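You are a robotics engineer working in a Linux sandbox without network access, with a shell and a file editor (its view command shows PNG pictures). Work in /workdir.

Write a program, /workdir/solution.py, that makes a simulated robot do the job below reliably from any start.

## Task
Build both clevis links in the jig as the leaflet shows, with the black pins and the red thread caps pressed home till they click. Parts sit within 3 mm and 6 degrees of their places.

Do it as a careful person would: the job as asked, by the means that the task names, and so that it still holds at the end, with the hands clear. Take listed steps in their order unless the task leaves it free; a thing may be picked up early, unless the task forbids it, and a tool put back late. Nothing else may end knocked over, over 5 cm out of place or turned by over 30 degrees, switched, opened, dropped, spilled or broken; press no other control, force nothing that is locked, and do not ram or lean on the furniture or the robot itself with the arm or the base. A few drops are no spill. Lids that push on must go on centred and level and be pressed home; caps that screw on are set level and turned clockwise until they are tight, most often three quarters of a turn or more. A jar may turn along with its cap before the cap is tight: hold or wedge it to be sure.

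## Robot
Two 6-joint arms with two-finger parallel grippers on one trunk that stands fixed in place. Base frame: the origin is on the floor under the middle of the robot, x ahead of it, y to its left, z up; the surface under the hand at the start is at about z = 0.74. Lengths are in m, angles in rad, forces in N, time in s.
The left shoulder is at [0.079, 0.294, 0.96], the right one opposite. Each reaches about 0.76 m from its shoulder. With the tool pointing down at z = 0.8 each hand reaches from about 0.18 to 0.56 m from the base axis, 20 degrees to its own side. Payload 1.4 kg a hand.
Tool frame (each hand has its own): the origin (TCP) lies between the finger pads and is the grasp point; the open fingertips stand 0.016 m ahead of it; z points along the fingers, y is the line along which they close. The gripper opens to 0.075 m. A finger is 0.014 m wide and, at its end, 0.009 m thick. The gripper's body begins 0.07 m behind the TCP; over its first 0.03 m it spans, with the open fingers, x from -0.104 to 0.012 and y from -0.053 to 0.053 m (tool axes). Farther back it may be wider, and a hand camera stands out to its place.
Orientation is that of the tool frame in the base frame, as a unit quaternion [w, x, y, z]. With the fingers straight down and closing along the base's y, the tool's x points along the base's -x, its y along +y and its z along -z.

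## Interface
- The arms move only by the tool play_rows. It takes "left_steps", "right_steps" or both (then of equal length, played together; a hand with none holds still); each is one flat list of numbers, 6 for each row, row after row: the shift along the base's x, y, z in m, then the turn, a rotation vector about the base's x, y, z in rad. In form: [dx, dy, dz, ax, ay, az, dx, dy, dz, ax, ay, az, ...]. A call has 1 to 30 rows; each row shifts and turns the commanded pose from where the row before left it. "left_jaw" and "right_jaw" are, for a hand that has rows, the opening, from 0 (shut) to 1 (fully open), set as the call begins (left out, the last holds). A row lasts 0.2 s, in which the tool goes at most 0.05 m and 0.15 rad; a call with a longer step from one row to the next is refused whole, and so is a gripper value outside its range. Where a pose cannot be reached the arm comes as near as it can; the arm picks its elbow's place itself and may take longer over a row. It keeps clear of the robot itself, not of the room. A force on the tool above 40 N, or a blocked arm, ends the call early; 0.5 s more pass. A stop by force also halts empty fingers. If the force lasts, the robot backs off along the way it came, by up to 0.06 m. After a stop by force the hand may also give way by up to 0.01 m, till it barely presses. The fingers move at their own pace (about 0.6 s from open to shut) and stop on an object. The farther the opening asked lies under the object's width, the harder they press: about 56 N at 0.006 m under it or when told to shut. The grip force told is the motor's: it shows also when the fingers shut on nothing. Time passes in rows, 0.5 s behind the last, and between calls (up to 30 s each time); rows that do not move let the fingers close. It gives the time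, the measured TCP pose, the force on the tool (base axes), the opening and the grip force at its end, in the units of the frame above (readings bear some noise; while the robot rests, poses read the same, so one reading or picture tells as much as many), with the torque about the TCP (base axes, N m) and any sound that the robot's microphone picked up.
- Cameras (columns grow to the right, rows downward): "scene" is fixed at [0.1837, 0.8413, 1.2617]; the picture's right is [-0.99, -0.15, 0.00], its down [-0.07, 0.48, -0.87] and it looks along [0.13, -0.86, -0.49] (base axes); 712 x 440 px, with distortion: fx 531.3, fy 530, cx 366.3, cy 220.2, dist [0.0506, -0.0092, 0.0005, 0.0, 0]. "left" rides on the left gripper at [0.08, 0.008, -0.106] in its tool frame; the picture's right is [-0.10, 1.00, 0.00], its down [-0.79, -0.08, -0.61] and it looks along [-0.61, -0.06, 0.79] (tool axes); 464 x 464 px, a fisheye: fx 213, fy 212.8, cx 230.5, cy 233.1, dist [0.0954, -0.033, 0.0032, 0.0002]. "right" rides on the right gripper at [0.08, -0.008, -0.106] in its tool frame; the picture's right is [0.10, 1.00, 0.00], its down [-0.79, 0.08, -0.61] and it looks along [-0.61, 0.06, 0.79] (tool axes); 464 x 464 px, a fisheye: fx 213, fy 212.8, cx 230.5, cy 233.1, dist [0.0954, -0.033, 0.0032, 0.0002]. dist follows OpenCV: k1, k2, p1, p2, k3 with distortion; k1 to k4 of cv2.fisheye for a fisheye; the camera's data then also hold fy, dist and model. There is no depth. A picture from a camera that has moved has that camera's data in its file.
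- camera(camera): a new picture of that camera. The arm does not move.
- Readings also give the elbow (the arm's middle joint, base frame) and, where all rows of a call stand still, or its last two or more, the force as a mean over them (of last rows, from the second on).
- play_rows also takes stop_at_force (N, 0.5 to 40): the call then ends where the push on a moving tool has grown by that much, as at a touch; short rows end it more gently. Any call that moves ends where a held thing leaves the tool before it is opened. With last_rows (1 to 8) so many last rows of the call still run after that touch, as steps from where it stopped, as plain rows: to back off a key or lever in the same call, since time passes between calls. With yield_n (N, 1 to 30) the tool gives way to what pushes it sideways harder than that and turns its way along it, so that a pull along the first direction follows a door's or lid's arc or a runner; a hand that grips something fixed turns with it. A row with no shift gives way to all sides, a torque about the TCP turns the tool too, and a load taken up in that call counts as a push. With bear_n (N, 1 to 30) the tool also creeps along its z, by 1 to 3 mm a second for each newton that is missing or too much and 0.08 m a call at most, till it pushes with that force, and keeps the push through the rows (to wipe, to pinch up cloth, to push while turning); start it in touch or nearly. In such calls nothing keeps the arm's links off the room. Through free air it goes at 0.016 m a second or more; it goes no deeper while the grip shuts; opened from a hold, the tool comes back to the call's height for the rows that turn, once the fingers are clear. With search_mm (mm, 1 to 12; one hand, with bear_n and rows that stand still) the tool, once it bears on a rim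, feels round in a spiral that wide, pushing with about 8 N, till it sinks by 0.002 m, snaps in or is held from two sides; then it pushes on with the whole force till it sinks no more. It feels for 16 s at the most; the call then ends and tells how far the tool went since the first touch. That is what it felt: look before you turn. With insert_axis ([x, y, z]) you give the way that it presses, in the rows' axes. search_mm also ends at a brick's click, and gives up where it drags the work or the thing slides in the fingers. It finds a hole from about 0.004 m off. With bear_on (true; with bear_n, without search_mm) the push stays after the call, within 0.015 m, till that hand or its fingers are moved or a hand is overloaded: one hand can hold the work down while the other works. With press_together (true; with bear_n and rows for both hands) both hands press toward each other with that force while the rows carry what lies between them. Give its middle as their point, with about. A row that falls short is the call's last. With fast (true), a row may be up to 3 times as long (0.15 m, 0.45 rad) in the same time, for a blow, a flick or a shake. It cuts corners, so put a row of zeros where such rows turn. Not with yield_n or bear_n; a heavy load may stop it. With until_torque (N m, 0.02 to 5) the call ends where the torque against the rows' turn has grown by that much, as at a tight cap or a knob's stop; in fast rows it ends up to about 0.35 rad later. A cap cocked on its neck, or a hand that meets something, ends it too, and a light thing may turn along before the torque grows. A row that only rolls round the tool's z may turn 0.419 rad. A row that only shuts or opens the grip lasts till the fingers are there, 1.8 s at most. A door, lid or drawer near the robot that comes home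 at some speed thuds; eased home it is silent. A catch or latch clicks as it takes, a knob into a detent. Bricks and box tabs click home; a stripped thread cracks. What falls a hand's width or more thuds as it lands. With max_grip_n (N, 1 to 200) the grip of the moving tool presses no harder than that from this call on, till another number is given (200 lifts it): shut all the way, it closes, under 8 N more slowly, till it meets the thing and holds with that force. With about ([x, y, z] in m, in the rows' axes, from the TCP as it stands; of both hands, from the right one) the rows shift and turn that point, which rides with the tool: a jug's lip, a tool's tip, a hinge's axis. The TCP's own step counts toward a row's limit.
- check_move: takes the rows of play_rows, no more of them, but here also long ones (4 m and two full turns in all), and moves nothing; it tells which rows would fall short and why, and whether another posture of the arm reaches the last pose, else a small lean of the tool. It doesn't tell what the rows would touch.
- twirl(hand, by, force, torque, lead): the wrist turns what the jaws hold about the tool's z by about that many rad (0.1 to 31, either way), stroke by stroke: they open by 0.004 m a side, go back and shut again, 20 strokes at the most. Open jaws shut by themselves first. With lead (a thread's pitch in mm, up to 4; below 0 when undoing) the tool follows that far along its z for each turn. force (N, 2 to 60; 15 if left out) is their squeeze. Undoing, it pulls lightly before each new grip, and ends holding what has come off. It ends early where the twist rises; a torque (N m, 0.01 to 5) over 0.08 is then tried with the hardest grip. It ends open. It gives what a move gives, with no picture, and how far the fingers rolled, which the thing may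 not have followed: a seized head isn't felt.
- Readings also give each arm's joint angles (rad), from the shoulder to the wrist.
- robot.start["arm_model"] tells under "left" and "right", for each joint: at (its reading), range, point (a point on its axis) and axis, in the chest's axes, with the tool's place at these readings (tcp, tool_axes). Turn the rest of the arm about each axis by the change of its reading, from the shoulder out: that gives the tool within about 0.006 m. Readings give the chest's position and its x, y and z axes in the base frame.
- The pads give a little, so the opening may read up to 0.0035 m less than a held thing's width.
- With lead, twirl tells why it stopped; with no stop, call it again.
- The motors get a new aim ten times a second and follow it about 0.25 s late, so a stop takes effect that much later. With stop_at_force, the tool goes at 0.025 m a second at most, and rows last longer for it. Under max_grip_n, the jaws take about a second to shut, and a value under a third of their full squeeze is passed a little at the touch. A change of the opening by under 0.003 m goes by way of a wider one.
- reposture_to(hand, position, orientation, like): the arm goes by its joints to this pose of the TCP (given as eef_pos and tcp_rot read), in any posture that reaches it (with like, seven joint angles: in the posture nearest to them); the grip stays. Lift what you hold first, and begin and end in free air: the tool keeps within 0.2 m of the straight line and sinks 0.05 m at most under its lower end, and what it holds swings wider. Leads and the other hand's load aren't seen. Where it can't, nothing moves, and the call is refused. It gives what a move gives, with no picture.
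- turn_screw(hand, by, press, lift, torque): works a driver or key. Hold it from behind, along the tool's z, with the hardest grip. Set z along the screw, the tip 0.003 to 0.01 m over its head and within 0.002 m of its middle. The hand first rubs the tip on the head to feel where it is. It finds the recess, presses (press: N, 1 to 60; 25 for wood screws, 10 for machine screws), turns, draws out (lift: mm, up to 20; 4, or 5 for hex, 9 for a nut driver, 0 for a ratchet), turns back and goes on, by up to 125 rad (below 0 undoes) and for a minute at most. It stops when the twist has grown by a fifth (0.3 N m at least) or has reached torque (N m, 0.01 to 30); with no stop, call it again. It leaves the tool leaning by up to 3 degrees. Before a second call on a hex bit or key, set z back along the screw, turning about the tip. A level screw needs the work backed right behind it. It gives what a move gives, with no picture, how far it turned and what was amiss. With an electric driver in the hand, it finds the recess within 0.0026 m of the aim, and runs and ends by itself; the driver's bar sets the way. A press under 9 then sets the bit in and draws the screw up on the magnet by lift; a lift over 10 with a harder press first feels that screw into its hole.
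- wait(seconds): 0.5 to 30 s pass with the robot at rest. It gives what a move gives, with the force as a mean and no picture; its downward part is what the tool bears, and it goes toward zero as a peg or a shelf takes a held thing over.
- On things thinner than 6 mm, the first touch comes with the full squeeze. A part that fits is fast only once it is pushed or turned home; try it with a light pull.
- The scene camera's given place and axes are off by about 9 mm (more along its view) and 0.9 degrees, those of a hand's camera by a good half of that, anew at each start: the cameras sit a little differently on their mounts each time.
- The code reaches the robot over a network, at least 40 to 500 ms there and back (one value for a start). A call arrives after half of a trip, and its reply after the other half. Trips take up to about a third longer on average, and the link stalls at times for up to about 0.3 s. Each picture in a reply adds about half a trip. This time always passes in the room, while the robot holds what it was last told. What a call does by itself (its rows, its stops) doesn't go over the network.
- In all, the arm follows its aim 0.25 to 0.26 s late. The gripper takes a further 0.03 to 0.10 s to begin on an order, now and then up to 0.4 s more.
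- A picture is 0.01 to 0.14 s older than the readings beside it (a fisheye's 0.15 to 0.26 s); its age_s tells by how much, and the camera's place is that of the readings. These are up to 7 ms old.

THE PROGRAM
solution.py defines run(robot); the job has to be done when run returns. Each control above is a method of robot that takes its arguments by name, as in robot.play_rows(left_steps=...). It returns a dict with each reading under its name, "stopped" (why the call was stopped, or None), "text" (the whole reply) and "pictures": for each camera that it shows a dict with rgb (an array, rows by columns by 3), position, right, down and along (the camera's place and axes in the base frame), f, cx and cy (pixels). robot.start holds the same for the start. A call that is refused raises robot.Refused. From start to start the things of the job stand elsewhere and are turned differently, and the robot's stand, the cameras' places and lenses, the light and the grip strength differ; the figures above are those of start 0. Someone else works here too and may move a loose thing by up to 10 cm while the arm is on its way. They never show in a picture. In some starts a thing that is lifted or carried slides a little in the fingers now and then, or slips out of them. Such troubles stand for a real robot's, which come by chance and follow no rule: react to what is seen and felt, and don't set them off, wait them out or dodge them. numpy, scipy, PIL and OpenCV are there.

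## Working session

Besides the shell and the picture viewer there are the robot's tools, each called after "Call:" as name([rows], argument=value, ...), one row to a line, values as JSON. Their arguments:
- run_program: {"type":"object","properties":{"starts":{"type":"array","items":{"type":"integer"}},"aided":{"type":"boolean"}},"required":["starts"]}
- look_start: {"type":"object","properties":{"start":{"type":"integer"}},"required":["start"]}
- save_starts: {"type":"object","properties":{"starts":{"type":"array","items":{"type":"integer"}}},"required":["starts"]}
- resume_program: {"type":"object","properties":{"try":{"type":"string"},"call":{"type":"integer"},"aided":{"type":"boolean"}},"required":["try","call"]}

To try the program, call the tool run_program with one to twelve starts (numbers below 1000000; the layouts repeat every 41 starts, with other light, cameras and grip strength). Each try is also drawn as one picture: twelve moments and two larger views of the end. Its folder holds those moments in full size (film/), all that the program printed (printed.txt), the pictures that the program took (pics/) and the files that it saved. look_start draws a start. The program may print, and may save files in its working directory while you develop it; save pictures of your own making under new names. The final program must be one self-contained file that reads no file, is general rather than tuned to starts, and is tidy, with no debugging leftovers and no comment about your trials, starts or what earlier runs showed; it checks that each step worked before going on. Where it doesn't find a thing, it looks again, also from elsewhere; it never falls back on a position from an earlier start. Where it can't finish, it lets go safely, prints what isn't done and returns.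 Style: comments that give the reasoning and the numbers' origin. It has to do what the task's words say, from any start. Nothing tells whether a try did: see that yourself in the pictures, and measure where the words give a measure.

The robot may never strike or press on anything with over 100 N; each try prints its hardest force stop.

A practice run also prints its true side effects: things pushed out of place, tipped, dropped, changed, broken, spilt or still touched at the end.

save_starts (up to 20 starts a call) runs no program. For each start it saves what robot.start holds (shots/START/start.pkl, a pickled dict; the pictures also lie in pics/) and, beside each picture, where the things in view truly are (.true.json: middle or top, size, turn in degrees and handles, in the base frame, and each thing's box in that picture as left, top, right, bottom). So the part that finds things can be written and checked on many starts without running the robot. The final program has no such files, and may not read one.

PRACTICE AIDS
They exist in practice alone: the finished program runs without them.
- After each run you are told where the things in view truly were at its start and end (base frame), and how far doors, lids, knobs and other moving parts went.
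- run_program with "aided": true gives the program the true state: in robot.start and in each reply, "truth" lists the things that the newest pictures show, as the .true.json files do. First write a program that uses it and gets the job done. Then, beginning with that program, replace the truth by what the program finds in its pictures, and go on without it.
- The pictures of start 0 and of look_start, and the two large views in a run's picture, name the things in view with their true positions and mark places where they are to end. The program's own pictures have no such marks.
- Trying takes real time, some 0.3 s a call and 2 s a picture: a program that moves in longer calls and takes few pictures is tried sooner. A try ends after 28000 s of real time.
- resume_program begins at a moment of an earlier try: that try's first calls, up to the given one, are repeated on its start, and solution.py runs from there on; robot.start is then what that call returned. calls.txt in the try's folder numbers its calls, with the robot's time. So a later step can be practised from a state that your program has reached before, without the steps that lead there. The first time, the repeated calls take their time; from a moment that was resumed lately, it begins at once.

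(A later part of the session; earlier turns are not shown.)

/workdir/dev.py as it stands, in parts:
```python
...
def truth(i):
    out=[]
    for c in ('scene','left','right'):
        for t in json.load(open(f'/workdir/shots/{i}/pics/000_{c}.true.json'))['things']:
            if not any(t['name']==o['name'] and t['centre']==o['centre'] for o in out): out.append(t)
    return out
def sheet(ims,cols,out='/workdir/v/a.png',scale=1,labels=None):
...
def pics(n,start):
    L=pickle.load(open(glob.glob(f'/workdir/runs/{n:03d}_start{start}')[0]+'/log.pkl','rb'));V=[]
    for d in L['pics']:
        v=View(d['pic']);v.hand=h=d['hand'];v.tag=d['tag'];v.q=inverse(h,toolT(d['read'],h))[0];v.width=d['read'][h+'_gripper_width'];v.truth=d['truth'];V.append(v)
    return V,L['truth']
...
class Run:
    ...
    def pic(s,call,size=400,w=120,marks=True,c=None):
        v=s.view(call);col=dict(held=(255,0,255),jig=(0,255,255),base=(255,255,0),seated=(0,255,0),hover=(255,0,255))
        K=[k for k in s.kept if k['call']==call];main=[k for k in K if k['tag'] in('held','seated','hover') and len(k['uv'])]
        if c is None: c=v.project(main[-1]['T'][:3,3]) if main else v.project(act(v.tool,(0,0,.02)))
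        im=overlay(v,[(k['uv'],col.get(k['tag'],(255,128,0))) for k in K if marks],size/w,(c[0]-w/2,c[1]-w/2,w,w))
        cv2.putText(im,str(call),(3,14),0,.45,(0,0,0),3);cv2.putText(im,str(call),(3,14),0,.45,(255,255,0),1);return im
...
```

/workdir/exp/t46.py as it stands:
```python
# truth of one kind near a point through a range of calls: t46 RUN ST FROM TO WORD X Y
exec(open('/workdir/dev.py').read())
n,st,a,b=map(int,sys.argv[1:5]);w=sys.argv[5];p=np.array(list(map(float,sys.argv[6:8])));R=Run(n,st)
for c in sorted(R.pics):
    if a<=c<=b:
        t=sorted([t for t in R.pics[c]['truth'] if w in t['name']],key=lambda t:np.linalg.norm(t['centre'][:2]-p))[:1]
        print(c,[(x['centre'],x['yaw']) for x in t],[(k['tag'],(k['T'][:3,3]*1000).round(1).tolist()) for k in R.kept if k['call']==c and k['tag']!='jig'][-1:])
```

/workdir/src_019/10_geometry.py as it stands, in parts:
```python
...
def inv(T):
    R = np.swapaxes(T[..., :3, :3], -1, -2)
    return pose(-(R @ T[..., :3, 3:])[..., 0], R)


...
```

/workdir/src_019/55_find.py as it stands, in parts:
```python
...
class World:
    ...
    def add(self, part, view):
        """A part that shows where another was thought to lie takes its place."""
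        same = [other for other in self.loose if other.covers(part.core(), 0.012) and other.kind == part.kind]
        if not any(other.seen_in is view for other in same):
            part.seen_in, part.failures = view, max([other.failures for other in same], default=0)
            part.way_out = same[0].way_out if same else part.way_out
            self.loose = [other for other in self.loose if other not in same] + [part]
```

```bash
cd /workdir; grep "MOVE" runs/019_start19/log.txt | head -10 | cut -c1-120; export OMP_NUM_THREADS=1; python3 - <<'EOF'
exec(open('/workdir/dev.py').read())
R=Run(19,19)
for c in sorted(R.pics):
    if 118<=c<=400:
        K=[k for k in R.kept if k['call']==c and k['tag']=='held'];J=[k for k in R.kept if k['call']==c and k['tag']=='jig']
        if K and J and K[-1]['name']=='bush':
            rel=inv(J[-1]['T'])@K[-1]['T'];t=[(np.array(x['centre'])-(.395,0,.752))*1000 for x in R.pics[c]['truth'] if 'bronze' in x['name']]
            t=min(t,key=lambda p:np.linalg.norm(p-rel[:3,3]*1000))
            print(c,(rel[:3,3]*1000-t).round(1),end=' | ')
EOF
```

```text
  30   42 MOVE ('blue', 'blue', 0) right cost 0.8 w18 [ 0.56 -0.08 0.74] -4/-1/20 direct
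  38   84 MOVE ('blue', 'blue', 0) right cost 1.7 w18 [ 0.62 -0.16 0.74] 2/0/21 direct
  69  138 MOVE ('green', 'green', 0) left cost 3.0 w25 [0.61 0.15 0.74] -68/0/30 direct
  93  179 MOVE ('bush', 'blue', 1) left cost 0.0 w20 [ 0.3 -0.17 0.75] -170/0/0 direct
 208  374 MOVE ('bush', 'blue', 1) right cost 0.3 w20 [ 0.38 -0.29 0.75] -50/0/0 direct
 332  595 MOVE ('bush', 'blue', -1) right cost 0.0 w20 [ 0.32 -0.24 0.75] -10/0/0 direct
 370  656 MOVE ('bush', 'blue', 1) right cost 0.5 w20 [0.52 0. 0.75] 50/0/19 direct
 405  714 MOVE ('bush', 'green', 1) right cost 0.0 w20 [ 0.38 -0.29 0.75] 20/0/0 direct
 449  789 MOVE ('bush', 'green', -1) right cost 0.0 w20 [ 0.3 -0.18 0.75] 90/0/0 direct
 486  850 MOVE ('fork', 'green', 1) left cost 0.3 w24 [0.51 0.12 0.75] -73/0/0 direct
118 [-1.2  0.5 -2.3] | 120 [ 0.4 -0.4 -1.5] | 122 [-0.2 -0.4 -1.4] | 124 [ 0.  -0.2 -1.9] | 128 [-0.4  0.  -1.7] | 130 [ 0.3 -0.7 -1.5] | 132 [ 0.6  0.2 -1.4] | 134 [ 0.5 -0.1 -2.1] | 138 [-0.2 -0.3 -1.9] | 140 [ 0.3 -0.2 -2. ] | 142 [ 0.1  0.  -2. ] | 144 [-0.1 -0.5 -1.8] | 149 [-0.4 -0.5 -1.6] | 152 [-0.1  0.3 -1. ] | 154 [ 0.5  0.3 -1.2] | 156 [-0.4 -0.4 -0.8] | 158 [-0.1  0.1 -1.8] | 162 [ 0.1 -0.4 -1.2] | 164 [-0.2 -0.  -2. ] | 166 [ 0.5 -0.1 -1. ] | 168 [ 0.3 -0.3 -1.1] | 172 [-0.4 -0.4 -0.8] | 176 [-0.1  0.2 -1.9] | 178 [ 0.5  0.5 -1.8] | 180 [ 0.3  0.2 -1.1] | 182 [-0.2  0.3 -1.1] | 186 [-0.1 -0.1 -1. ] | 188 [-0.3  0.5 -1.1] | 190 [-0.1  0.7 -1.6] | 192 [ 0.3  0.2 -1.5] | 196 [ 0.5 -0.3 -1.8] | 223 [-1.   0.6 -2.5] | 226 [-0.7  0.2 -2. ] | 229 [ 0.2 -0.1 -1.5] | 231 [-0.1 -0.3 -0.8] | 233 [ 0.1  0.4 -1.3] | 235 [-0.4 -0.2 -1.4] | 239 [-0.2 -0.  -1.5] | 241 [-0.8 -0.6 -2.4] | 243 [-0.5 -0.9 -2.6] | 245 [-0.3  0.2 -1.2] | 249 [ 0.2  0.1 -1.4] | 251 [-0.1  0.4 -0.8] | 253 [ 0.1 -0.4 -1.7] | 255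 [ 0.4  0.1 -1.3] | 259 [-0.5  0.1 -1.4] | 261 [ 0.4 -0.3 -1.2] | 263 [-0.6  0.3 -1.3] | 265 [ 0.2 -0.3 -1.1] | 270 [ 0.1  0.5 -1.2] | 273 [-0.   0.2 -0.9] | 275 [ 0.4 -0.2 -1. ] | 277 [ 0.1 -0.6 -0.8] | 279 [ 0.4 -0.2 -1.3] | 283 [ 0.2  0.1 -0.9] | 285 [-0.6 -0.2 -1.5] | 287 [-0.5  0.2 -0.7] | 289 [-0.2  0.2 -1.1] | 293 [ 0.1 -0.2 -1.6] | 295 [-0.3 -0.3 -0.7] | 297 [ 0.2 -0.3 -1.2] | 301 [ 0.5 -0.2 -1. ] | 305 [ 0.1 -0.6 -1.4] | 307 [ 0.4 -0.3 -1.5] | 309 [-0.3 -0.1 -0.4] | 313 [ 0.  -0.1 -1. ] | 315 [ 0.3 -0.1 -1.4] | 317 [-0.3  0.3 -0.6] | 319 [-0.   0.1 -0.9] | 345 [-0.3 -0.4 -2. ] | 348 [ 0.4  0.  -1.4] | 351 [-0.4  0.2 -1.4] | 353 [-0.1 -0.7 -1.3] | 387 [-0.9  0.2  0.2] | 390 [-1.  -0.1  0.3] | 393 [ 1.  -0.3 -1.1] | 395 [ 0.4 -0.8 -0.7] | 397 [ 0.5 -0.7 -0.8] | 399 [ 0.7 -0.5 -0.8] | 
```

```bash
cd /workdir; export OMP_NUM_THREADS=1; ./lg 19 19 93 116 'jig m|rack|lookout|spot|base';  ./lg 19 19 208 226 'jig m|rack|lookout|spot|base'; cat > exp/t47.py <<'EOF'
# per move: triangulated lift, and the held part's place in the tool at first and last held fit
exec(open('/workdir/dev.py').read())
np.set_printoptions(precision=1)
import re
n=int(sys.argv[1]);kinds=sys.argv[2].split(',')
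for st in sys.argv[3:]:
    R=Run(n,int(st));L=open(R.dir+'/log.txt').read().split('\n');M=[(int(l.split()[0]),l) for l in L if ' MOVE (' in l]+[(99999,'')]
    for (a,l),(b,_) in zip(M,M[1:]):
        if not any("MOVE ('"+k in l for k in kinds) or 'direct' not in l: continue
        K=[k for k in R.kept if a<k['call']<=b and k['tag']=='held'];seg=[x for x in L if x and x[:4].strip().isdigit() and a<int(x.split()[0])<=b]
        hv=[re.findall(r'-?\d+\.\d*',x.split('[')[1])[2] for x in seg if ' hover ' in x][-1:];g=[x.split()[4] for x in seg if 'GAUGE' in x]
        if K:
            H0,H1=(inv(k['tool'])@k['T'] for k in(K[0],K[-1]))
            print(st,a,l.split('(')[1].split(')')[0].replace("'",''),l.split(']')[1].split()[0],'lift',hv,'H',H0[:3,3]*1000,H1[:3,3]*1000,'gap',g,'blocked',sum('BLOCKED' in x for x in seg))
EOF
python3 exp/t47.py 19 bush 3 7 11 12 14 16 19 20
```

```text
  93  179 SEATED m0.87 s0.68 l848 [ 0.1 0.04 0.51 0.07 0.06 -0.46] [1.55 1.56]
  93  179 HOME ('green', 'green', 0)
  93  179 MOVE ('bush', 'blue', 1) left cost 0.0 w20 [ 0.3 -0.17 0.75] -170/0/0 direct
  95  185 first [-1.16 -4.93 0. -0.13 -0.01 -0. ] True
  98  189 hover [-0. -0.03 -0.02 -0.12 -0.01 0. ] m0.91 s0.76 l105
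  98  189 hover [ 0.46 0.73 -0.24 -0.16 0.18 -0. ] m0.83 s0.65 l125
 101  196 settle [ 0.49 -0.67 0.72]
 102  197 width 18.20 20.00 [ 0.37 0. -0.72 -0. 0.01 -0. ]
 104  198 held [-0.25 -0.15 -0.23 0.12 -1.15 -0.04] m0.59 s0.51 l123
 104  198 SLID? [-1.81 0.23 2.73 -0.57 -8.27 0.09] m0.59>0.47 s0.51>0.56
 106  203 held [-0.11 -0.15 -0.19 0.15 0.47 -0.01] m0.87 s0.66 l127
 109  206 held [ 0.06 0.09 0.03 -0.04 0.14 0.02] m0.85 s0.69 l104
 109  206 GAUGE gap -1.5 dip 0.84 [ 1.61 -2.41 -2.47]
 112  211 held [-0.21 -0.03 0.01 -0.05 -0.37 -0.01] m0.74 s0.64 l127
 112  211 line_up [-0.51 -0.54 1.22] [-0.21 -0.18 0.16]
 114  215 held [ 0.06 0.03 -0.04 0.01 0.3 -0.01] m0.75 s0.64 l130
 114  215 line_up [ 0.52 -0.15 0.09] [0.24 0.23 0.26]
 115  217 advance [0. 0. 1.4] [-1.48 -1.56 7.6 ] []
 115  217 BLOCKED [-1.48 -1.56 7.6 ] [-1. -0.07 -0. ]
 116  219 advance [-1.48 -1.56 13.4 ] [-1.89 -2.15 14.38] []
 208  374 search bush [ 0.3 -0.17 0.75] left ['bush', 'bush', 'bush', 'fork', 'fork', 'fork', 'fork', 'pin', 'pin', 'pin', 'cap', 'cap', 'cap', 'cap',
 208  374 MOVE ('bush', 'blue', 1) right cost 0.3 w20 [ 0.38 -0.29 0.75] -50/0/0 direct
 211  392 first [-2.17 -1.57 -0. 0.05 0. 0. ] True
 214  396 hover [-0.1 0.14 -0.54 0.05 0.02 0. ] m1.00 s0.80 l119
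 214  396 hover [-1.38 2.06 -3.48 -0.03 -0.05 -0. ] m0.81 s0.71 l129
 217  403 settle [0.6 0.4 0.54]
 218  404 width 18.90 20.00 [-0.08 0. -0.54 -0. -0.23 0. ]
 220  406 held [-0.85 0.2 -0.52 -0.34 -0.79 0.01] m0.63 s0.55 l139
 223  413 held [-0.12 0.02 -0.33 0. -0.69 -0.02] m0.75 s0.64 l137
 226  417 held [ 0.12 0.03 -0.08 0.02 0.65 -0.02] m0.71 s0.60 l113
 226  417 GAUGE gap -1.0 dip 0.82 [ 0.81 0.52 -1.87]
3 109 bush, green, 1 -40/0/0 lift ['-1.'] H [ 0.5  0.1 16.6] [ 0.   0.1 17.2] gap ['0.6'] blocked 0
3 141 bush, green, -1 -90/0/0 lift ['-2.21'] H [ 1.7  0.2 16. ] [ 1.3  0.1 16.2] gap ['0.3'] blocked 0
3 181 bush, blue, -1 10/0/0 lift ['-1.88'] H [ 0.1  0.1 16.5] [-0.5  0.2 16.6] gap ['0.3'] blocked 0
3 232 bush, blue, 1 0/0/0 lift ['-2.35'] H [-0.8 -0.1 17.4] [-0.9 -0.  17.4] gap ['0.2'] blocked 0
7 91 bush, blue, -1 90/0/-10 lift ['-2.28'] H [ 0.4 -0.1 18. ] [-0.   0.1 18.8] gap ['0.7'] blocked 0
7 122 bush, green, -1 80/0/0 lift ['-2.51'] H [ 0.4  0.2 16.6] [-0.4  0.1 17.6] gap ['1.0'] blocked 0
7 150 bush, blue, 1 -10/0/0 lift ['-2.92'] H [ 0.5 -0.2 17.4] [-0.2 -0.  18. ] gap ['0.8'] blocked 0
7 198 bush, green, 1 -100/0/10 lift ['-3.52'] H [ 3.5 -0.  18.4] [ 2.8 -0.  19.5] gap ['1.1'] blocked 0
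11 140 bush, green, -1 -20/0/0 lift ['-0.32'] H [-1.  -0.1 16.4] [-1.  -0.1 16.4] gap ['1.4', '0.4'] blocked 5
11 233 bush, blue, 1 100/0/0 lift ['-1.09'] H [ 0.9  0.1 17.1] [ 0.1  0.2 18. ] gap ['0.9'] blocked 0
11 267 bush, blue, -1 -70/0/-10 lift ['-0.91'] H [-1.1  0.1 16.7] [-1.4  0.2 17.1] gap ['0.3'] blocked 0
12 87 bush, green, -1 -60/0/0 lift ['-2.07'] H [ 0.3 -0.1 16.6] [-0.5 -0.  17.5] gap ['1.1'] blocked 0
12 117 bush, blue, 1 -40/0/0 lift ['-0.56'] H [ 0.  -0.  16.9] [-1.9  0.1 19.1] gap ['2.7'] blocked 0
12 144 bush, green, 1 40/0/-10 lift ['-0.43'] H [-3.3 -0.1 17.7] [-4.   0.  18.7] gap ['1.2'] blocked 0
12 175 bush, blue, -1 60/0/-20 lift ['-1.4'] H [-3.5  0.  15.7] [-4.1  0.  16.7] gap ['1.1'] blocked 0
14 106 bush, blue, 1 20/0/0 lift ['-2.42'] H [ 1.8  0.  17.7] [ 0.5  0.1 19. ] gap ['1.5'] blocked 0
14 131 bush, blue, -1 -70/0/0 lift ['-2.25'] H [ 0.9  0.  16.7] [ 0.2  0.2 17.5] gap ['0.9'] blocked 0
14 160 bush, green, -1 -60/0/0 lift ['-2.5'] H [ 1.9 -0.1 16.3] [ 1.9 -0.1 16.3] gap ['3.6'] blocked 0
16 91 bush, blue, -1 -50/0/0 lift ['-1.12'] H [ 1.4 -0.  16.6] [-0.   0.1 17.8] gap ['1.6'] blocked 0
16 122 bush, green, 1 -30/0/0 lift ['-3.13'] H [-0.5  0.  15.3] [-0.7  0.2 15.3] gap ['0.1'] blocked 0
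16 151 bush, green, -1 -10/0/0 lift ['-2.9'] H [ 0.5 -0.1 15.5] [-1.   0.1 17.2] gap ['1.9'] blocked 0
16 202 bush, blue, 1 30/0/0 lift ['-1.9'] H [ 1.5  0.  17.6] [ 0.7 -0.2 18. ] gap ['0.9'] blocked 0
19 93 bush, blue, 1 -170/0/0 lift ['-0.24'] H [ 0.6 -0.2 15.7] [ 1.7 -0.1 13.5] gap ['-1.5', '-0.6'] blocked 10
19 208 bush, blue, 1 -50/0/0 lift ['-3.48'] H [-0.5  0.2 15.5] [-0.2  0.2 13.8] gap ['-1.0', '-0.2'] blocked 10
19 332 bush, blue, -1 -10/0/0 lift ['-2.11'] H [-1.   0.1 16.5] [-1.  -0.  16.1] gap ['-0.4'] blocked 0
19 370 bush, blue, 1 50/0/19 lift ['-0.84'] H [ 5.   0.  18.3] [ 4.1  0.2 19.8] gap ['1.4'] blocked 0
19 405 bush, green, 1 20/0/0 lift ['-1.57'] H [-0.7  0.1 15.7] [-0.7  0.1 15.2] gap ['-0.4'] blocked 0
19 449 bush, green, -1 90/0/0 lift ['-1.68'] H [ 0.3  0.1 15.8] [ 0.8  0.1 15.7] gap ['-0.3'] blocked 1
20 112 bush, blue, -1 100/0/0 lift ['-1.14'] H [ 1.2  0.1 17. ] [ 0.6  0.2 17.8] gap ['0.9'] blocked 0
20 143 bush, green, -1 90/0/0 lift ['-1.4'] H [ 1.4  0.2 17. ] [ 0.8  0.3 17.7] gap ['0.7'] blocked 0
20 172 bush, green, 1 50/0/0 lift ['-1.86'] H [ 0.5  0.1 15.8] [ 0.1  0.2 16.1] gap ['0.3'] blocked 0
20 221 bush, blue, 1 0/0/0 lift ['-0.84'] H [ 0.2  0.1 16.5] [-0.7 -0.1 17.7] gap ['1.3'] blocked 0
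```

```bash
cd /workdir; export OMP_NUM_THREADS=1; python3 - <<'EOF'
exec(open('/workdir/dev.py').read())
seen=set()
for t in truth(7):
    if t['name'] not in seen: seen.add(t['name']);print({k:v for k,v in t.items() if k not in('box',)})
R=Run(19,19)
sheet([R.pic(c,330,70,m) for m in(0,1) for c in(109,114,226,353)],4)
EOF
python3 exp/t47.py 19 pin,cap 3 7 11 12 16 19 20 | cut -c1-130
```

```text
{'name': 'blue link bar', 'centre': [0.5, -0.053, 0.745], 'size': [0.146, 0.025, 0.009], 'yaw': -87.0, 'tilt': 0, 'foot_top_z': [0.74, 0.749]}
{'name': 'bronze bush', 'centre': [0.373, -0.239, 0.745], 'size': [0.02, 0.019, 0.011], 'yaw': -162.0, 'tilt': 0, 'foot_top_z': [0.74, 0.751]}
{'name': 'steel clevis fork', 'centre': [0.251, 0.204, 0.752], 'size': [0.024, 0.025, 0.07], 'yaw': 99.0, 'tilt': 90, 'foot_top_z': [0.74, 0.764]}
{'name': 'green link bar', 'centre': [0.555, 0.222, 0.745], 'size': [0.122, 0.025, 0.009], 'yaw': -93.0, 'tilt': 0, 'foot_top_z': [0.74, 0.749]}
{'name': 'black lock pin', 'centre': [0.321, -0.37, 0.761], 'size': [0.018, 0.018, 0.043], 'yaw': -62.0, 'tilt': 0, 'foot_top_z': [0.74, 0.783]}
{'name': 'red thread cap', 'centre': [0.487, -0.18, 0.754], 'size': [0.017, 0.016, 0.022], 'yaw': -90.0, 'tilt': 89, 'foot_top_z': [0.746, 0.762]}
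3 404 pin, green, -1 -10/0/0 lift ['-1.19'] H [-1.  -0.2 28.1] [-1.4  0.2 28.7] gap ['0.8'] blocked 0
3 440 pin, green, 1 20/0/-1 lift ['-1.51'] H [ 0.2 -0.5 28.1] [-0.4 -0.2 29.2] gap ['1.3'] blocked 0
3 470 pin, blue, -1 -90/0/-10 lift ['-1.88'] H [-1.9  0.3 26.9] [-1.1  0.2 25.5] gap ['-1.8'] blocked 0
3 572 pin, blue, 1 70/0/-38 lift ['-1.01'] H [-10.6  -0.   24.2] [-11.4  -0.   25.1] gap ['1.2'] blocked 0
3 613 cap, blue, -1 -2/0/0 lift ['-2.08'] H [-5.5  0.1 10. ] [-6.3  0.1 11.2] gap ['1.3'] blocked 0
3 658 cap, green, -1 -1/0/0 lift ['-0.98'] H [-4.4  0.1 12.1] [-4.6  0.2 12.4] gap ['0.4'] blocked 0
3 702 cap, blue, 1 -2/0/40 lift ['1.65'] H [-2.4 -0.1 19.3] [-3.  -0.2 20.4] gap ['0.6'] blocked 0
3 769 cap, green, 1 90/0/15 lift ['-0.87'] H [3.  0.  9.6] [ 0.2  0.3 13.1] gap ['3.3'] blocked 0
7 387 pin, blue, -1 10/0/0 lift ['-4.12'] H [ 0.1  0.1 28.2] [-0.2  0.1 28.7] gap ['0.5'] blocked 0
7 414 pin, green, 1 -20/0/0 lift ['-3.57'] H [-0.3  0.2 27.5] [-0.7  0.3 28.4] gap ['1.1'] blocked 0
7 445 pin, green, -1 -20/0/-1 lift ['-3.43'] H [-0.   0.4 27.7] [-0.7  0.4 28.7] gap ['1.2'] blocked 0
7 474 pin, blue, 1 150/0/-30 lift ['-2.76'] H [-7.8  0.1 26.6] [-8.7  0.1 28. ] gap ['1.9'] blocked 0
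7 508 cap, blue, -1 -1/0/0 lift ['-5.59'] H [-4.4  0.1 11.8] [-4.5 -0.  12.3] gap ['0.4'] blocked 0
7 554 cap, green, -1 -1/0/0 lift ['-4.46'] H [-2.8  0.  11.8] [-3.7  0.1 13.4] gap ['1.8'] blocked 0
7 617 cap, green, 1 90/0/0 lift ['-2.53'] H [-0.  -0.  12.2] [-0.5  0.1 12.2] gap ['0.4', '-0.1'] blocked 6
7 717 cap, blue, 1 90/0/15 lift ['-2.79'] H [ 0.1  0.1 11.4] [-0.9  0.2 12.2] gap ['1.0'] blocked 0
11 532 pin, green, 1 -110/0/0 lift ['0.43'] H [ 0.7  0.4 28.5] [ 0.7  0.4 28.5] gap ['1.6'] blocked 0
11 559 pin, blue, -1 40/0/-1 lift ['-1.55'] H [ 1.   0.1 28.3] [ 0.9 -0.1 28.5] gap ['0.3'] blocked 0
11 594 pin, blue, 1 -40/0/-1 lift ['-1.06'] H [ 0.8  0.3 27.5] [ 0.1  0.3 28.7] gap ['1.4'] blocked 0
11 649 pin, green, -1 0/0/0 lift ['-1.43'] H [-0.2 -0.  26.5] [-0.2 -0.  26.5] gap ['0.8'] blocked 0
11 684 cap, blue, -1 12/0/0 lift ['-2.1'] H [-4.1  0.1 11.1] [-3.7  0.1 10.8] gap ['-0.4'] blocked 0
11 725 cap, blue, 1 13/0/0 lift ['-1.74'] H [-2.5 -0.1 12.1] [-2.  -0.1 11.9] gap ['-0.3', '-0.3'] blocked 10
11 823 cap, green, -1 13/0/-1 lift ['-2.64'] H [-5.7  0.2 11.8] [-8.   0.9 15.5] gap ['3.2', '0.7'] blocked 10
12 351 pin, blue, -1 -80/0/0 lift ['-1.41'] H [ 0.8  0.1 28.1] [ 0.2  0.4 29.3] gap ['1.4'] blocked 0
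12 416 pin, green, -1 90/0/0 lift ['0.12'] H [ 0.8  0.2 27.7] [ 0.4  0.2 28.7] gap ['1.1'] blocked 0
12 501 pin, green, 1 -120/0/38 lift ['-2.38'] H [-11.4  -0.3  23.6] [-12.3  -0.4  24.5] gap ['1.6'] blocked 0
12 576 pin, blue, 1 90/0/0 lift ['-1.36'] H [-2.3  0.  26. ] [-1.8  0.2 25.2] gap ['-1.0'] blocked 0
12 646 cap, green, 1 0/0/0 lift ['-1.75'] H [ 4.1 -0.  10.9] [ 4.   0.1 11.4] gap ['0.0', '0.5'] blocked 10
12 757 cap, green, -1 0/0/-1 lift ['-3.08'] H [-4.4  0.2 14.4] [-4.3  0.2 14.4] gap ['0.1'] blocked 0
12 804 cap, blue, -1 0/0/-1 lift ['-2.71'] H [-4.6  0.1 11.3] [-4.   0.  10.6] gap ['-0.8'] blocked 0
12 846 cap, blue, 1 0/-20/29 lift ['0.62'] H [-3.8  0.1 20.2] [-4.8  0.  22.6] gap ['1.5'] blocked 1
16 399 pin, green, 1 60/0/0 lift ['-2.23'] H [ 1.7 -0.5 28. ] [ 1.1 -0.6 28.7] gap ['1.0'] blocked 0
16 436 pin, blue, 1 40/0/0 lift ['-2.6'] H [ 0.4  0.1 28.3] [-0.7  0.1 29.9] gap ['2.0'] blocked 0
16 467 pin, green, -1 -15/0/31 lift ['-0.9'] H [-12.6  -0.1  22.3] [-13.1   0.1  22.6] gap ['0.5'] blocked 0
16 552 pin, blue, -1 2/0/31 lift ['-0.94'] H [-11.9   0.2  22.4] [-13.1   0.2  22.6] gap ['1.1'] blocked 0
16 595 cap, green, -1 -7/0/0 lift ['-3.'] H [-4.7  0.2 12.1] [-4.1  0.1 11.3] gap ['-0.8'] blocked 0
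16 637 cap, blue, -1 -6/0/12 lift ['-4.21'] H [-3.5  0.3 13.2] [-3.1  0.1 12.9] gap ['-0.4'] blocked 0
16 664 cap, green, 1 60/0/15 lift ['-2.07'] H [3.9 0.2 9.5] [ 2.8  0.3 10.8] gap ['1.3'] blocked 0
16 696 cap, blue, 1 30/-10/0 lift ['-1.44'] H [-2.7  0.  11.8] [-3.3 -0.2 13.1] gap ['1.5'] blocked 0
19 638 pin, green, 1 30/0/-1 lift ['-2.8'] H [ 0.3  0.3 27.6] [ 0.7  0.3 27.3] gap ['-0.4'] blocked 0
19 713 pin, green, -1 0/0/0 lift ['-0.21'] H [-0.2 -0.5 28.3] [-0.8 -0.5 29.1] gap ['1.1'] blocked 0
19 765 pin, blue, 1 0/0/0 lift ['-0.74'] H [-1.1 -0.5 27.9] [-1.8 -0.6 28.5] gap ['0.9'] blocked 0
19 815 pin, blue, -1 0/0/-10 lift ['-2.46'] H [-2.7  0.3 27.5] [-2.1  0.2 26.3] gap ['-1.4'] blocked 0
19 860 cap, blue, -1 -25/0/0 lift ['-1.38'] H [-4.3  0.2 11.4] [-3.8 -0.  10.8] gap ['-0.6'] blocked 0
20 391 pin, blue, 1 -130/0/-10 lift ['-0.18'] H [-2.4 -0.1 27.3] [-3.1 -0.4 28.8] gap ['1.6'] blocked 0
20 424 pin, green, -1 -140/0/-10 lift ['0.53'] H [-1.3 -0.6 28.6] [-2.4 -0.5 30.2] gap ['2.1'] blocked 0
20 453 pin, blue, -1 60/0/0 lift ['-0.74'] H [-0.   0.2 27.3] [ 0.2  0.  26.8] gap ['-0.6'] blocked 0
20 481 pin, green, 1 50/0/0 lift ['-1.43'] H [ 0.3  0.1 27.3] [-0.   0.2 27.8] gap ['0.8'] blocked 0
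20 510 cap, blue, -1 -7/0/0 lift ['-1.68'] H [-5.2  0.3 12.6] [-4.1  0.1 11. ] gap ['-1.6'] blocked 0
20 550 cap, green, -1 -7/0/12 lift ['-2.95'] H [-3.6  0.2 14.8] [-3.8  0.2 15.5] gap ['0.6'] blocked 0
20 576 cap, green, 1 -9/-10/40 lift ['-2.12'] H [-2.4 -0.  15.3] [-3.7 -0.3 17.2] gap ['1.1'] blocked 1
20 635 cap, blue, 1 -60/0/12 lift ['-0.28'] H [-3.9 -0.1 12.1] [-3.7 -0.1 11.9] gap ['-0.2'] blocked 0
```

View /workdir/v/a.png

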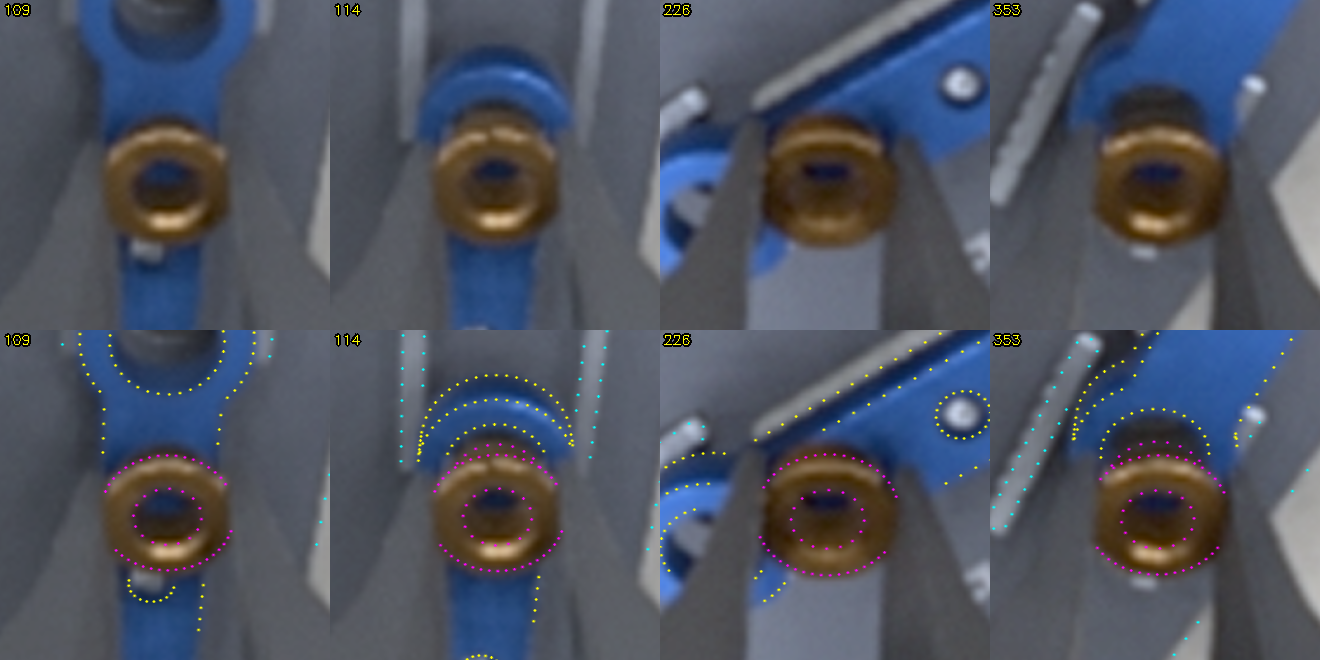

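```bash
cd /workdir; export OMP_NUM_THREADS=1; ./lg 19 14 160 256 'jig m|rack|lookout|spot|base|settle' | cut -c1-130; python3 exp/t46.py 19 14 175 256 bush .205 .002 | cut -c1-120
```

```text
 160  288 SEATED m0.87 s0.79 l120 [ 0.31 -0.28 0. -0.28 0.67 -0.04] [1.66 1.64]
 160  288 HOME ('bush', 'blue', -1)
 160  288 MOVE ('bush', 'green', -1) right cost 0.0 w20 [ 0.55 -0.23 0.75] -60/0/0 direct
 162  293 first [ 1.05 0.14 -0. 0.19 -0.1 -0. ] True
 165  298 hover [ 0.12 0.11 -0.27 0.18 -0.1 -0. ] m0.87 s0.52 l130
 165  298 hover [ 2.27 2.03 -2.5 0.1 -0.14 -0. ] m0.84 s0.69 l130
 169  305 width 18.40 20.00 [ 0.64 -0. -0.8 -0. -0.11 -0. ]
 171  307 held [ 0.74 -0.1 0.51 0.11 -0.69 -0.03] m0.64 s0.53 l136
 176  314 GAUGE gap 3.6 dip 0.84 [-0.31 -0.56 2.69]
 179  320 line_up [ 0.91 0.95 -0.35] [-0.15 -0.05 0.06]
 181  323 line_up [-0.92 1.61 1.1 ] [-0.02 0.03 -0.16]
 183  326 line_up [-0.4 -0.29 -0.17] [ 0.14 -0.24 0.06]
 184  328 advance [0. 0. 1.4] [ 0.24 -0.52 3.06] []
 185  330 press 2 [-0.75 -0.4 2.66 -0.01 0.03 0.06] []
 189  334 SEATED m0.00 s0.00 l0 [ 0. 0. 0. 0. -0. 0.] [0. 0.]
 189  334 PUSH right -15/0/0 9.40
 196  348 press 6 [-0.5 -2.25 1.46 -0.5 0.15 0.05] []
 200  352 SEATED m0.00 s0.00 l0 [0. 0. 0. 0. 0. 0.] [0. 0.]
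 200  352 PUSH right -15/0/0 9.40
 209  370 press 6 [ 0.16 -1.94 1.34 -0.4 0.17 0.01] []
 213  373 SEATED m0.00 s0.00 l0 [0. 0. 0. 0. 0. 0.] [0. 0.]
 215  375 SEATED m1.00 s0.83 l129 [ 0.68 -0.57 4.76 0.15 0.39 -0. ] [1.81 1.83]
 215  375 STUCK ('bush', 'green', -1) 4.76
 215  375 MOVE ('bush', 'green', 1) right cost 0.4 w20 [ 0.19 -0.17 0.75] -20/0/-10 direct
 217  379 first [-2.42 0.23 0. 0.04 0.15 0. ] True
 220  383 hover [-0.05 0.01 -0.08 0.04 0.14 0. ] m0.86 s0.64 l113
 220  383 hover [-0.05 0.01 -0.08 0.04 0.14 0. ] m0.00 s0.00 l0
 226  395 width 18.90 20.00 [-0.41 0. -0.41 0. 0.28 0. ]
 233  404 GAUGE gap 2.2 dip 0.91 [2.51 3.63 2.19]
 236  409 line_up [-1.51 0.39 -1.1 ] [-0.43 0.19 0.01]
 238  412 line_up [-0.59 -1.37 0.66] [-0.11 -0.16 -0.17]
 240  416 line_up [ 0.83 -0.1 0.04] [ 0.18 0.32 -0.1 ]
 242  419 line_up [ 0.08 -0.32 1.01] [ 0.03 -0.14 0.17]
 243  421 advance [0. 0. 1.4] [0.28 0.37 3.49] []
 244  423 press 2 [-0.15 -0.17 3. 0.09 0.09 -0.08] []
 248  427 SEATED m0.96 s0.66 l65 [ 0.44 0.55 1.34 0.07 0.55 -0.02] [1.55 1.62]
 248  427 HOME ('bush', 'green', 1)
 248  427 NO MOVE bush [('bush', 'green', -1)] [array([[ 1. , -0. , -0. , 0.2 ], [-0. , 1. , -0.01, 0. ], [ 0. , 0.01, 1. , 0.77]]
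 250  441 search bush [0.2 0. 0.77] right ['fork', 'fork', 'fork', 'fork', 'pin', 'pin', 'pin', 'pin', 'cap', 'cap', 'cap', 'cap']
 252  444 search bush [0.15 0. 0.74] right ['fork', 'fork', 'fork', 'fork', 'pin', 'pin', 'pin', 'pin', 'cap', 'cap', 'cap', 'cap'
 254  448 search bush [0.2 0. 0.77] right ['fork', 'fork', 'fork', 'fork', 'pin', 'pin', 'pin', 'pin', 'cap', 'cap', 'cap', 'cap']
 256  455 search bush [0.2 0. 0.77] right ['fork', 'fork', 'fork', 'fork', 'pin', 'pin', 'pin', 'pin', 'cap', 'cap', 'cap', 'cap']
 256  455 NO MOVE bush [('bush', 'green', -1)] []
176 [([0.206, 0.022, 0.773], 10.0)] [('base', [197.4, 51.0, 761.6])]
179 [([0.205, 0.001, 0.777], 10.0)] [('base', [197.4, 51.0, 761.6])]
181 [([0.206, 0.003, 0.778], 10.0)] [('base', [197.4, 51.0, 761.6])]
183 [([0.204, 0.002, 0.777], 10.0)] [('base', [197.4, 51.0, 761.6])]
189 [([0.204, 0.002, 0.764], 10.0)] [('seated', [197.4, 3.3, 763.0])]
191 [([0.204, 0.002, 0.764], 10.0)] [('base', [197.4, 51.0, 761.6])]
198 [([0.204, 0.001, 0.764], 10.0)] [('pushed', [197.5, 3.0, 762.0])]
200 [([0.204, 0.001, 0.764], 10.0)] [('seated', [197.5, 3.0, 762.0])]
202 [([0.204, 0.001, 0.764], 10.0)] [('base', [197.4, 51.0, 761.6])]
211 [([0.204, 0.001, 0.764], 10.0)] [('pushed', [197.5, 3.0, 762.0])]
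213 [([0.204, 0.001, 0.764], 10.0)] [('seated', [197.5, 3.0, 762.0])]
215 [([0.204, 0.001, 0.764], 10.0)] [('seated', [196.0, 2.5, 767.2])]
217 [([0.204, 0.001, 0.764], 10.0)] [('hover', [186.8, -174.1, 745.5])]
220 [([0.204, 0.001, 0.764], 10.0)] [('hover', [186.7, -174.1, 745.4])]
228 [([0.204, 0.001, 0.764], 10.0)] []
230 [([0.204, 0.001, 0.764], 10.0)] [('base', [197.5, 51.7, 762.0])]
233 [([0.204, 0.001, 0.764], 10.0)] [('base', [196.4, 51.0, 762.9])]
236 [([0.204, 0.001, 0.764], 10.0)] [('base', [197.4, 51.5, 762.3])]
238 [([0.204, 0.001, 0.764], 10.0)] [('base', [196.7, 51.0, 763.2])]
240 [([0.204, 0.001, 0.764], 10.0)] [('base', [196.9, 51.0, 762.9])]
242 [([0.204, 0.001, 0.764], 10.0)] [('base', [197.3, 51.2, 763.1])]
248 [([0.205, 0.002, 0.764], 11.0)] [('seated', [197.4, 99.4, 764.6])]
250 [([0.205, 0.002, 0.764], 11.0)] []
252 [([0.205, 0.002, 0.764], 11.0)] []
254 [([0.205, 0.002, 0.764], 11.0)] []
256 [([0.205, 0.002, 0.764], 11.0)] []
```

```bash
cd /workdir; export OMP_NUM_THREADS=1; ./lg 19 14 186 215 'rack|lookout|spot|settle' | cut -c1-130;  python3 - <<'EOF'
exec(open('/workdir/dev.py').read())
R=Run(19,14)
sheet([R.pic(189,440,300,c=(232,232)),R.pic(215,440,200),R.pic(250,440,300,c=(232,232))],3)
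EOF
```

```text
 189  334 jig m1.00 l165 [-0.03 0.31 1.22 0.22 -0.04 -0.08] [0.56 0.54 0.56]
 189  334 base m0.00 l0 [ 0. 0. 0. -0. -0. -0.] green
 189  334 SEATED m0.00 s0.00 l0 [ 0. 0. 0. 0. -0. 0.] [0. 0.]
 189  334 PUSH right -15/0/0 9.40
 191  337 jig m0.00 l0 [0. 0. 0. 0. 0. 0.] [1.3 1.33 1.29]
 191  337 base m0.00 l0 [0. 0. 0. 0. 0. 0.] green
 196  348 press 6 [-0.5 -2.25 1.46 -0.5 0.15 0.05] []
 200  352 jig m1.00 l142 [ 0.62 0.81 1.15 0.2 -0.09 -0.07] [0.5 0.53 0.51]
 200  352 base m0.00 l0 [0. 0. 0. 0. 0. 0.] green
 200  352 SEATED m0.00 s0.00 l0 [0. 0. 0. 0. 0. 0.] [0. 0.]
 200  352 PUSH right -15/0/0 9.40
 202  354 jig m0.00 l0 [0. 0. 0. 0. 0. 0.] [1.3 1.33 1.29]
 202  354 base m0.00 l0 [0. 0. 0. 0. 0. 0.] green
 209  370 press 6 [ 0.16 -1.94 1.34 -0.4 0.17 0.01] []
 213  373 jig m1.00 l141 [ 0.09 0.9 0.72 0.17 -0.05 -0.01] [0.44 0.49 0.47]
 213  373 base m0.00 l0 [0. 0. 0. 0. 0. 0.] green
 213  373 SEATED m0.00 s0.00 l0 [0. 0. 0. 0. 0. 0.] [0. 0.]
 215  375 jig m0.79 l993 [0.16 0.52 0.43 0.23 0.32 0.02] [0.11 0.14 0.3 ]
 215  375 base m0.88 l563 [-0.3 0.03 -0. -0.19 -0.01 -1.29] green
 215  375 SEATED m1.00 s0.83 l129 [ 0.68 -0.57 4.76 0.15 0.39 -0. ] [1.81 1.83]
 215  375 STUCK ('bush', 'green', -1) 4.76
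 215  375 MOVE ('bush', 'green', 1) right cost 0.4 w20 [ 0.19 -0.17 0.75] -20/0/-10 direct
```

View /workdir/v/a.png

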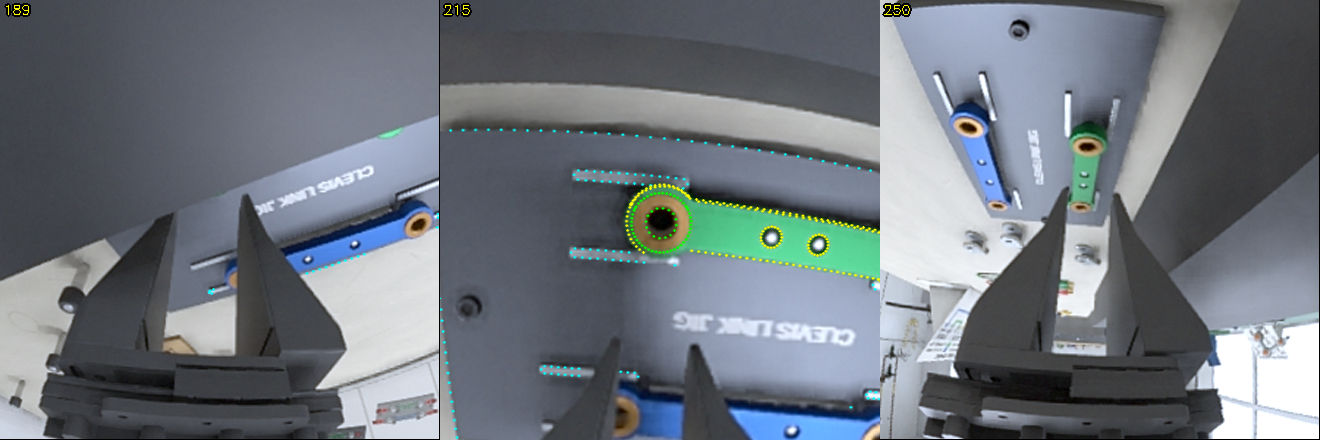

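```bash
cd /workdir; export OMP_NUM_THREADS=1; ./lg 19 11 60 140 'jig m|rack|lookout|spot|base|line_up' | cut -c1-150 | head -48; ./lg 19 11 620 650 'jig m|rack|lookout|base|line_up|spot (f|b|c|g)' | cut -c1-110 | tail -32
```

```text
  60  124 first [-0.36 -0.06 0.01 0.23 0.64 0.26] True
  63  129 hover [-0.25 0. 0.52 0.15 0.42 0.05] m0.76 s0.79 l528
  63  129 hover [-0.95 -2.57 -0.31 -0.46 0.82 -0.14] m0.94 s0.71 l589
  66  135 settle [-0.25 0.91 -0.83]
  68  139 settle [-0.81 0.42 -1.2 ]
  69  140 width 16.90 17.50 [ 0.33 -0. 1.22 0. 0.1 -0. ]
  71  141 held [ 0.21 -0.26 -0.17 1.19 -0.85 -0.15] m0.83 s0.68 l473
  73  147 held [ 0.19 0.02 0.01 -0.21 0.72 0.14] m0.83 s0.68 l473
  78  154 MOVE ('green', 'green', 0) right cost 7.0 w25 [0.44 0.09 0.74] 65/13/45 direct
  81  167 first [-0.04 2.9 -0.03 0.48 0.43 -0.06] True
  84  171 hover [ 0.8 0.63 -1.55 0.4 -0.23 -0.06] m0.95 s0.83 l430
  84  171 hover [ 0.51 0.7 1.19 0.13 0.37 -0.28] m0.93 s0.67 l798
  87  177 settle [ 0.55 -0.43 -0.8 ]
  88  178 width 23.30 25.20 [ 0.54 -0. 0.32 0. -0.1 0. ]
  90  180 held [ 1.01 -0.33 -1.67 -0.57 0.75 -0.79] m0.84 s0.57 l802
  91  181 TEXT ['stopped in row 3 (right hand): the held thing left the tool; the commanded pose is now the measured one']
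  91  181 TROUBLE the right arm was stopped: stopped in row 3 (right hand): the held thing left the tool; the commanded pose is now the measured one
  97  192 search green [0.48 0.11 0.81] left ['bush', 'bush', 'bush', 'bush', 'fork', 'fork', 'fork', 'fork', 'pin', 'pin', 'pin', 'cap', 'cap', 'cap'
  97  192 MOVE ('green', 'green', 0) right cost 8.3 w25 [0.44 0.07 0.74] 93/13/44 direct
 100  209 first [-2.67 2.7 -0.03 1.27 1. -0.4 ] True
 103  214 hover [ 0.51 1.25 -1.97 0.82 0.26 -0.09] m0.96 s0.85 l472
 103  214 hover [-0.33 2.01 1.06 0.18 0.48 -0.23] m0.86 s0.60 l787
 106  220 settle [-0.6 -0.93 -0.03]
 107  221 width 0.10 25.20 [ 0.76 0. -0.53 -0. 0.22 0. ]
 107  221 TROUBLE the fingers did not get the green
 112  230 search green [0.44 0.08 0.74] right ['bush', 'bush', 'bush', 'fork', 'fork', 'fork', 'fork', 'pin', 'pin', 'pin', 'cap', 'cap', 'cap', 'cap'
 112  230 MOVE ('green', 'green', 0) left cost 6.6 w25 [0.44 0.04 0.74] 22/6/1 direct
 115  248 first [ 1.48 -4.42 -0.01 0.69 1.28 0.02] True
 118  254 hover [ 0.07 0.22 -0.28 0.41 0.52 -0.02] m0.89 s0.81 l688
 118  254 hover [ 4.54 -3.73 0.84 -0.39 -0.17 -0.19] m0.79 s0.72 l737
 121  261 settle [ 0.17 -0.15 -0.74]
 122  262 width 23.90 25.20 [-0.11 -0. 0.71 -0. -0.1 0. ]
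 124  264 held [ 0.83 0.13 1.58 1.12 -0.71 0.53] m0.88 s0.64 l831
 135  282 advance [0. 0. 1.3] [0.7 0.65 0.89] []
 136  284 press 2 [-1.21 0.94 0.02 0. 0.22 -0.05] []
 140  288 SEATED m1.00 s0.76 l224 [-0.03 0.19 1.11 0.08 0.51 1.64] [1.76 1.76]
 140  288 HOME ('green', 'green', 0)
 140  288 MOVE ('bush', 'green', -1) left cost 0.0 w20 [ 0.39 -0.01 0.75] -20/0/0 direct
 639 1132 spot pin [ 160. -208. 775.] c0.34 m0.03 s0.06 False
 639 1132 spot pin [ 182. -176. 775.] c0.31 m0.06 s0.11 False
 639 1132 spot pin [ 188. -116. 750.] c0.35 m0.55 s0.45 False
 639 1132 spot pin [258. -92. 750.] c0.34 m0.54 s0.47 False
 639 1132 spot pin [ 140. -208. 750.] c0.33 m0.22 s0.15 False
 639 1132 search pin [ 0.15 -0.22 0.74] right ['cap', 'cap', 'cap', 'cap']
 641 1145 spot pin [264. -82. 775.] c0.38 m0.57 s0.40 True
 641 1145 spot pin [ 360. -210. 750.] c0.35 m0.69 s0.49 False
 641 1145 search pin [ 0.3 -0.22 0.74] right ['cap', 'cap', 'cap', 'cap']
 643 1154 spot pin [ 434. -238. 775.] c0.50 m0.58 s0.40 False
 643 1154 spot pin [ 316. -120. 775.] c0.43 m0.44 s0.40 False
 643 1154 spot pin [ 500. -202. 775.] c0.36 m0.45 s0.34 False
 643 1154 spot pin [ 442. -230. 750.] c0.56 m0.52 s0.35 False
 643 1154 spot pin [ 514. -190. 750.] c0.38 m0.49 s0.39 False
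 643 1154 search pin [ 0.46 -0.22 0.74] right ['cap', 'cap', 'cap', 'cap']
 645 1165 spot pin [ 512. -234. 775.] c0.36 m0.51 s0.31 False
 645 1165 search pin [ 0.62 -0.22 0.74] right ['cap', 'cap', 'cap', 'cap']
 647 1173 spot pin [184. -82. 775.] c0.59 m0.32 s0.32 True
 647 1173 spot pin [266. -62. 775.] c0.45 m0.61 s0.37 True
 647 1173 spot pin [180. -48. 775.] c0.44 m0.44 s0.31 True
 647 1173 spot pin [168. -82. 750.] c0.72 m0.32 s0.32 True
 647 1173 spot pin [268. -60. 750.] c0.47 m0.61 s0.40 True
 647 1173 spot pin [168. -42. 750.] c0.42 m0.47 s0.38 True
 647 1173 spot pin [222. 52. 750.] c0.37 m0.56 s0.39 True
 647 1173 spot pin [156. 0. 750.] c0.32 m0.61 s0.34 False
 647 1173 spot pin [230. -78. 750.] c0.31 m0.48 s0.32 True
 647 1173 spot pin [202. -86. 750.] c0.31 m0.36 s0.26 True
 647 1173 spot pin [260. -36. 750.] c0.30 m0.62 s0.41 True
 647 1173 search pin [ 0.15 -0.07 0.74] right ['cap', 'cap', 'cap', 'cap']
 649 1196 spot pin [308. 76. 775.] c0.49 m0.95 s0.79 False
 649 1196 search pin [ 0.3 -0.07 0.74] right ['cap', 'cap', 'cap', 'cap', 'pin']
 649 1196 MOVE ('pin', 'green', -1) right cost 0.0 w17 [0.31 0.08 0.76] 0/0/0 direct
```

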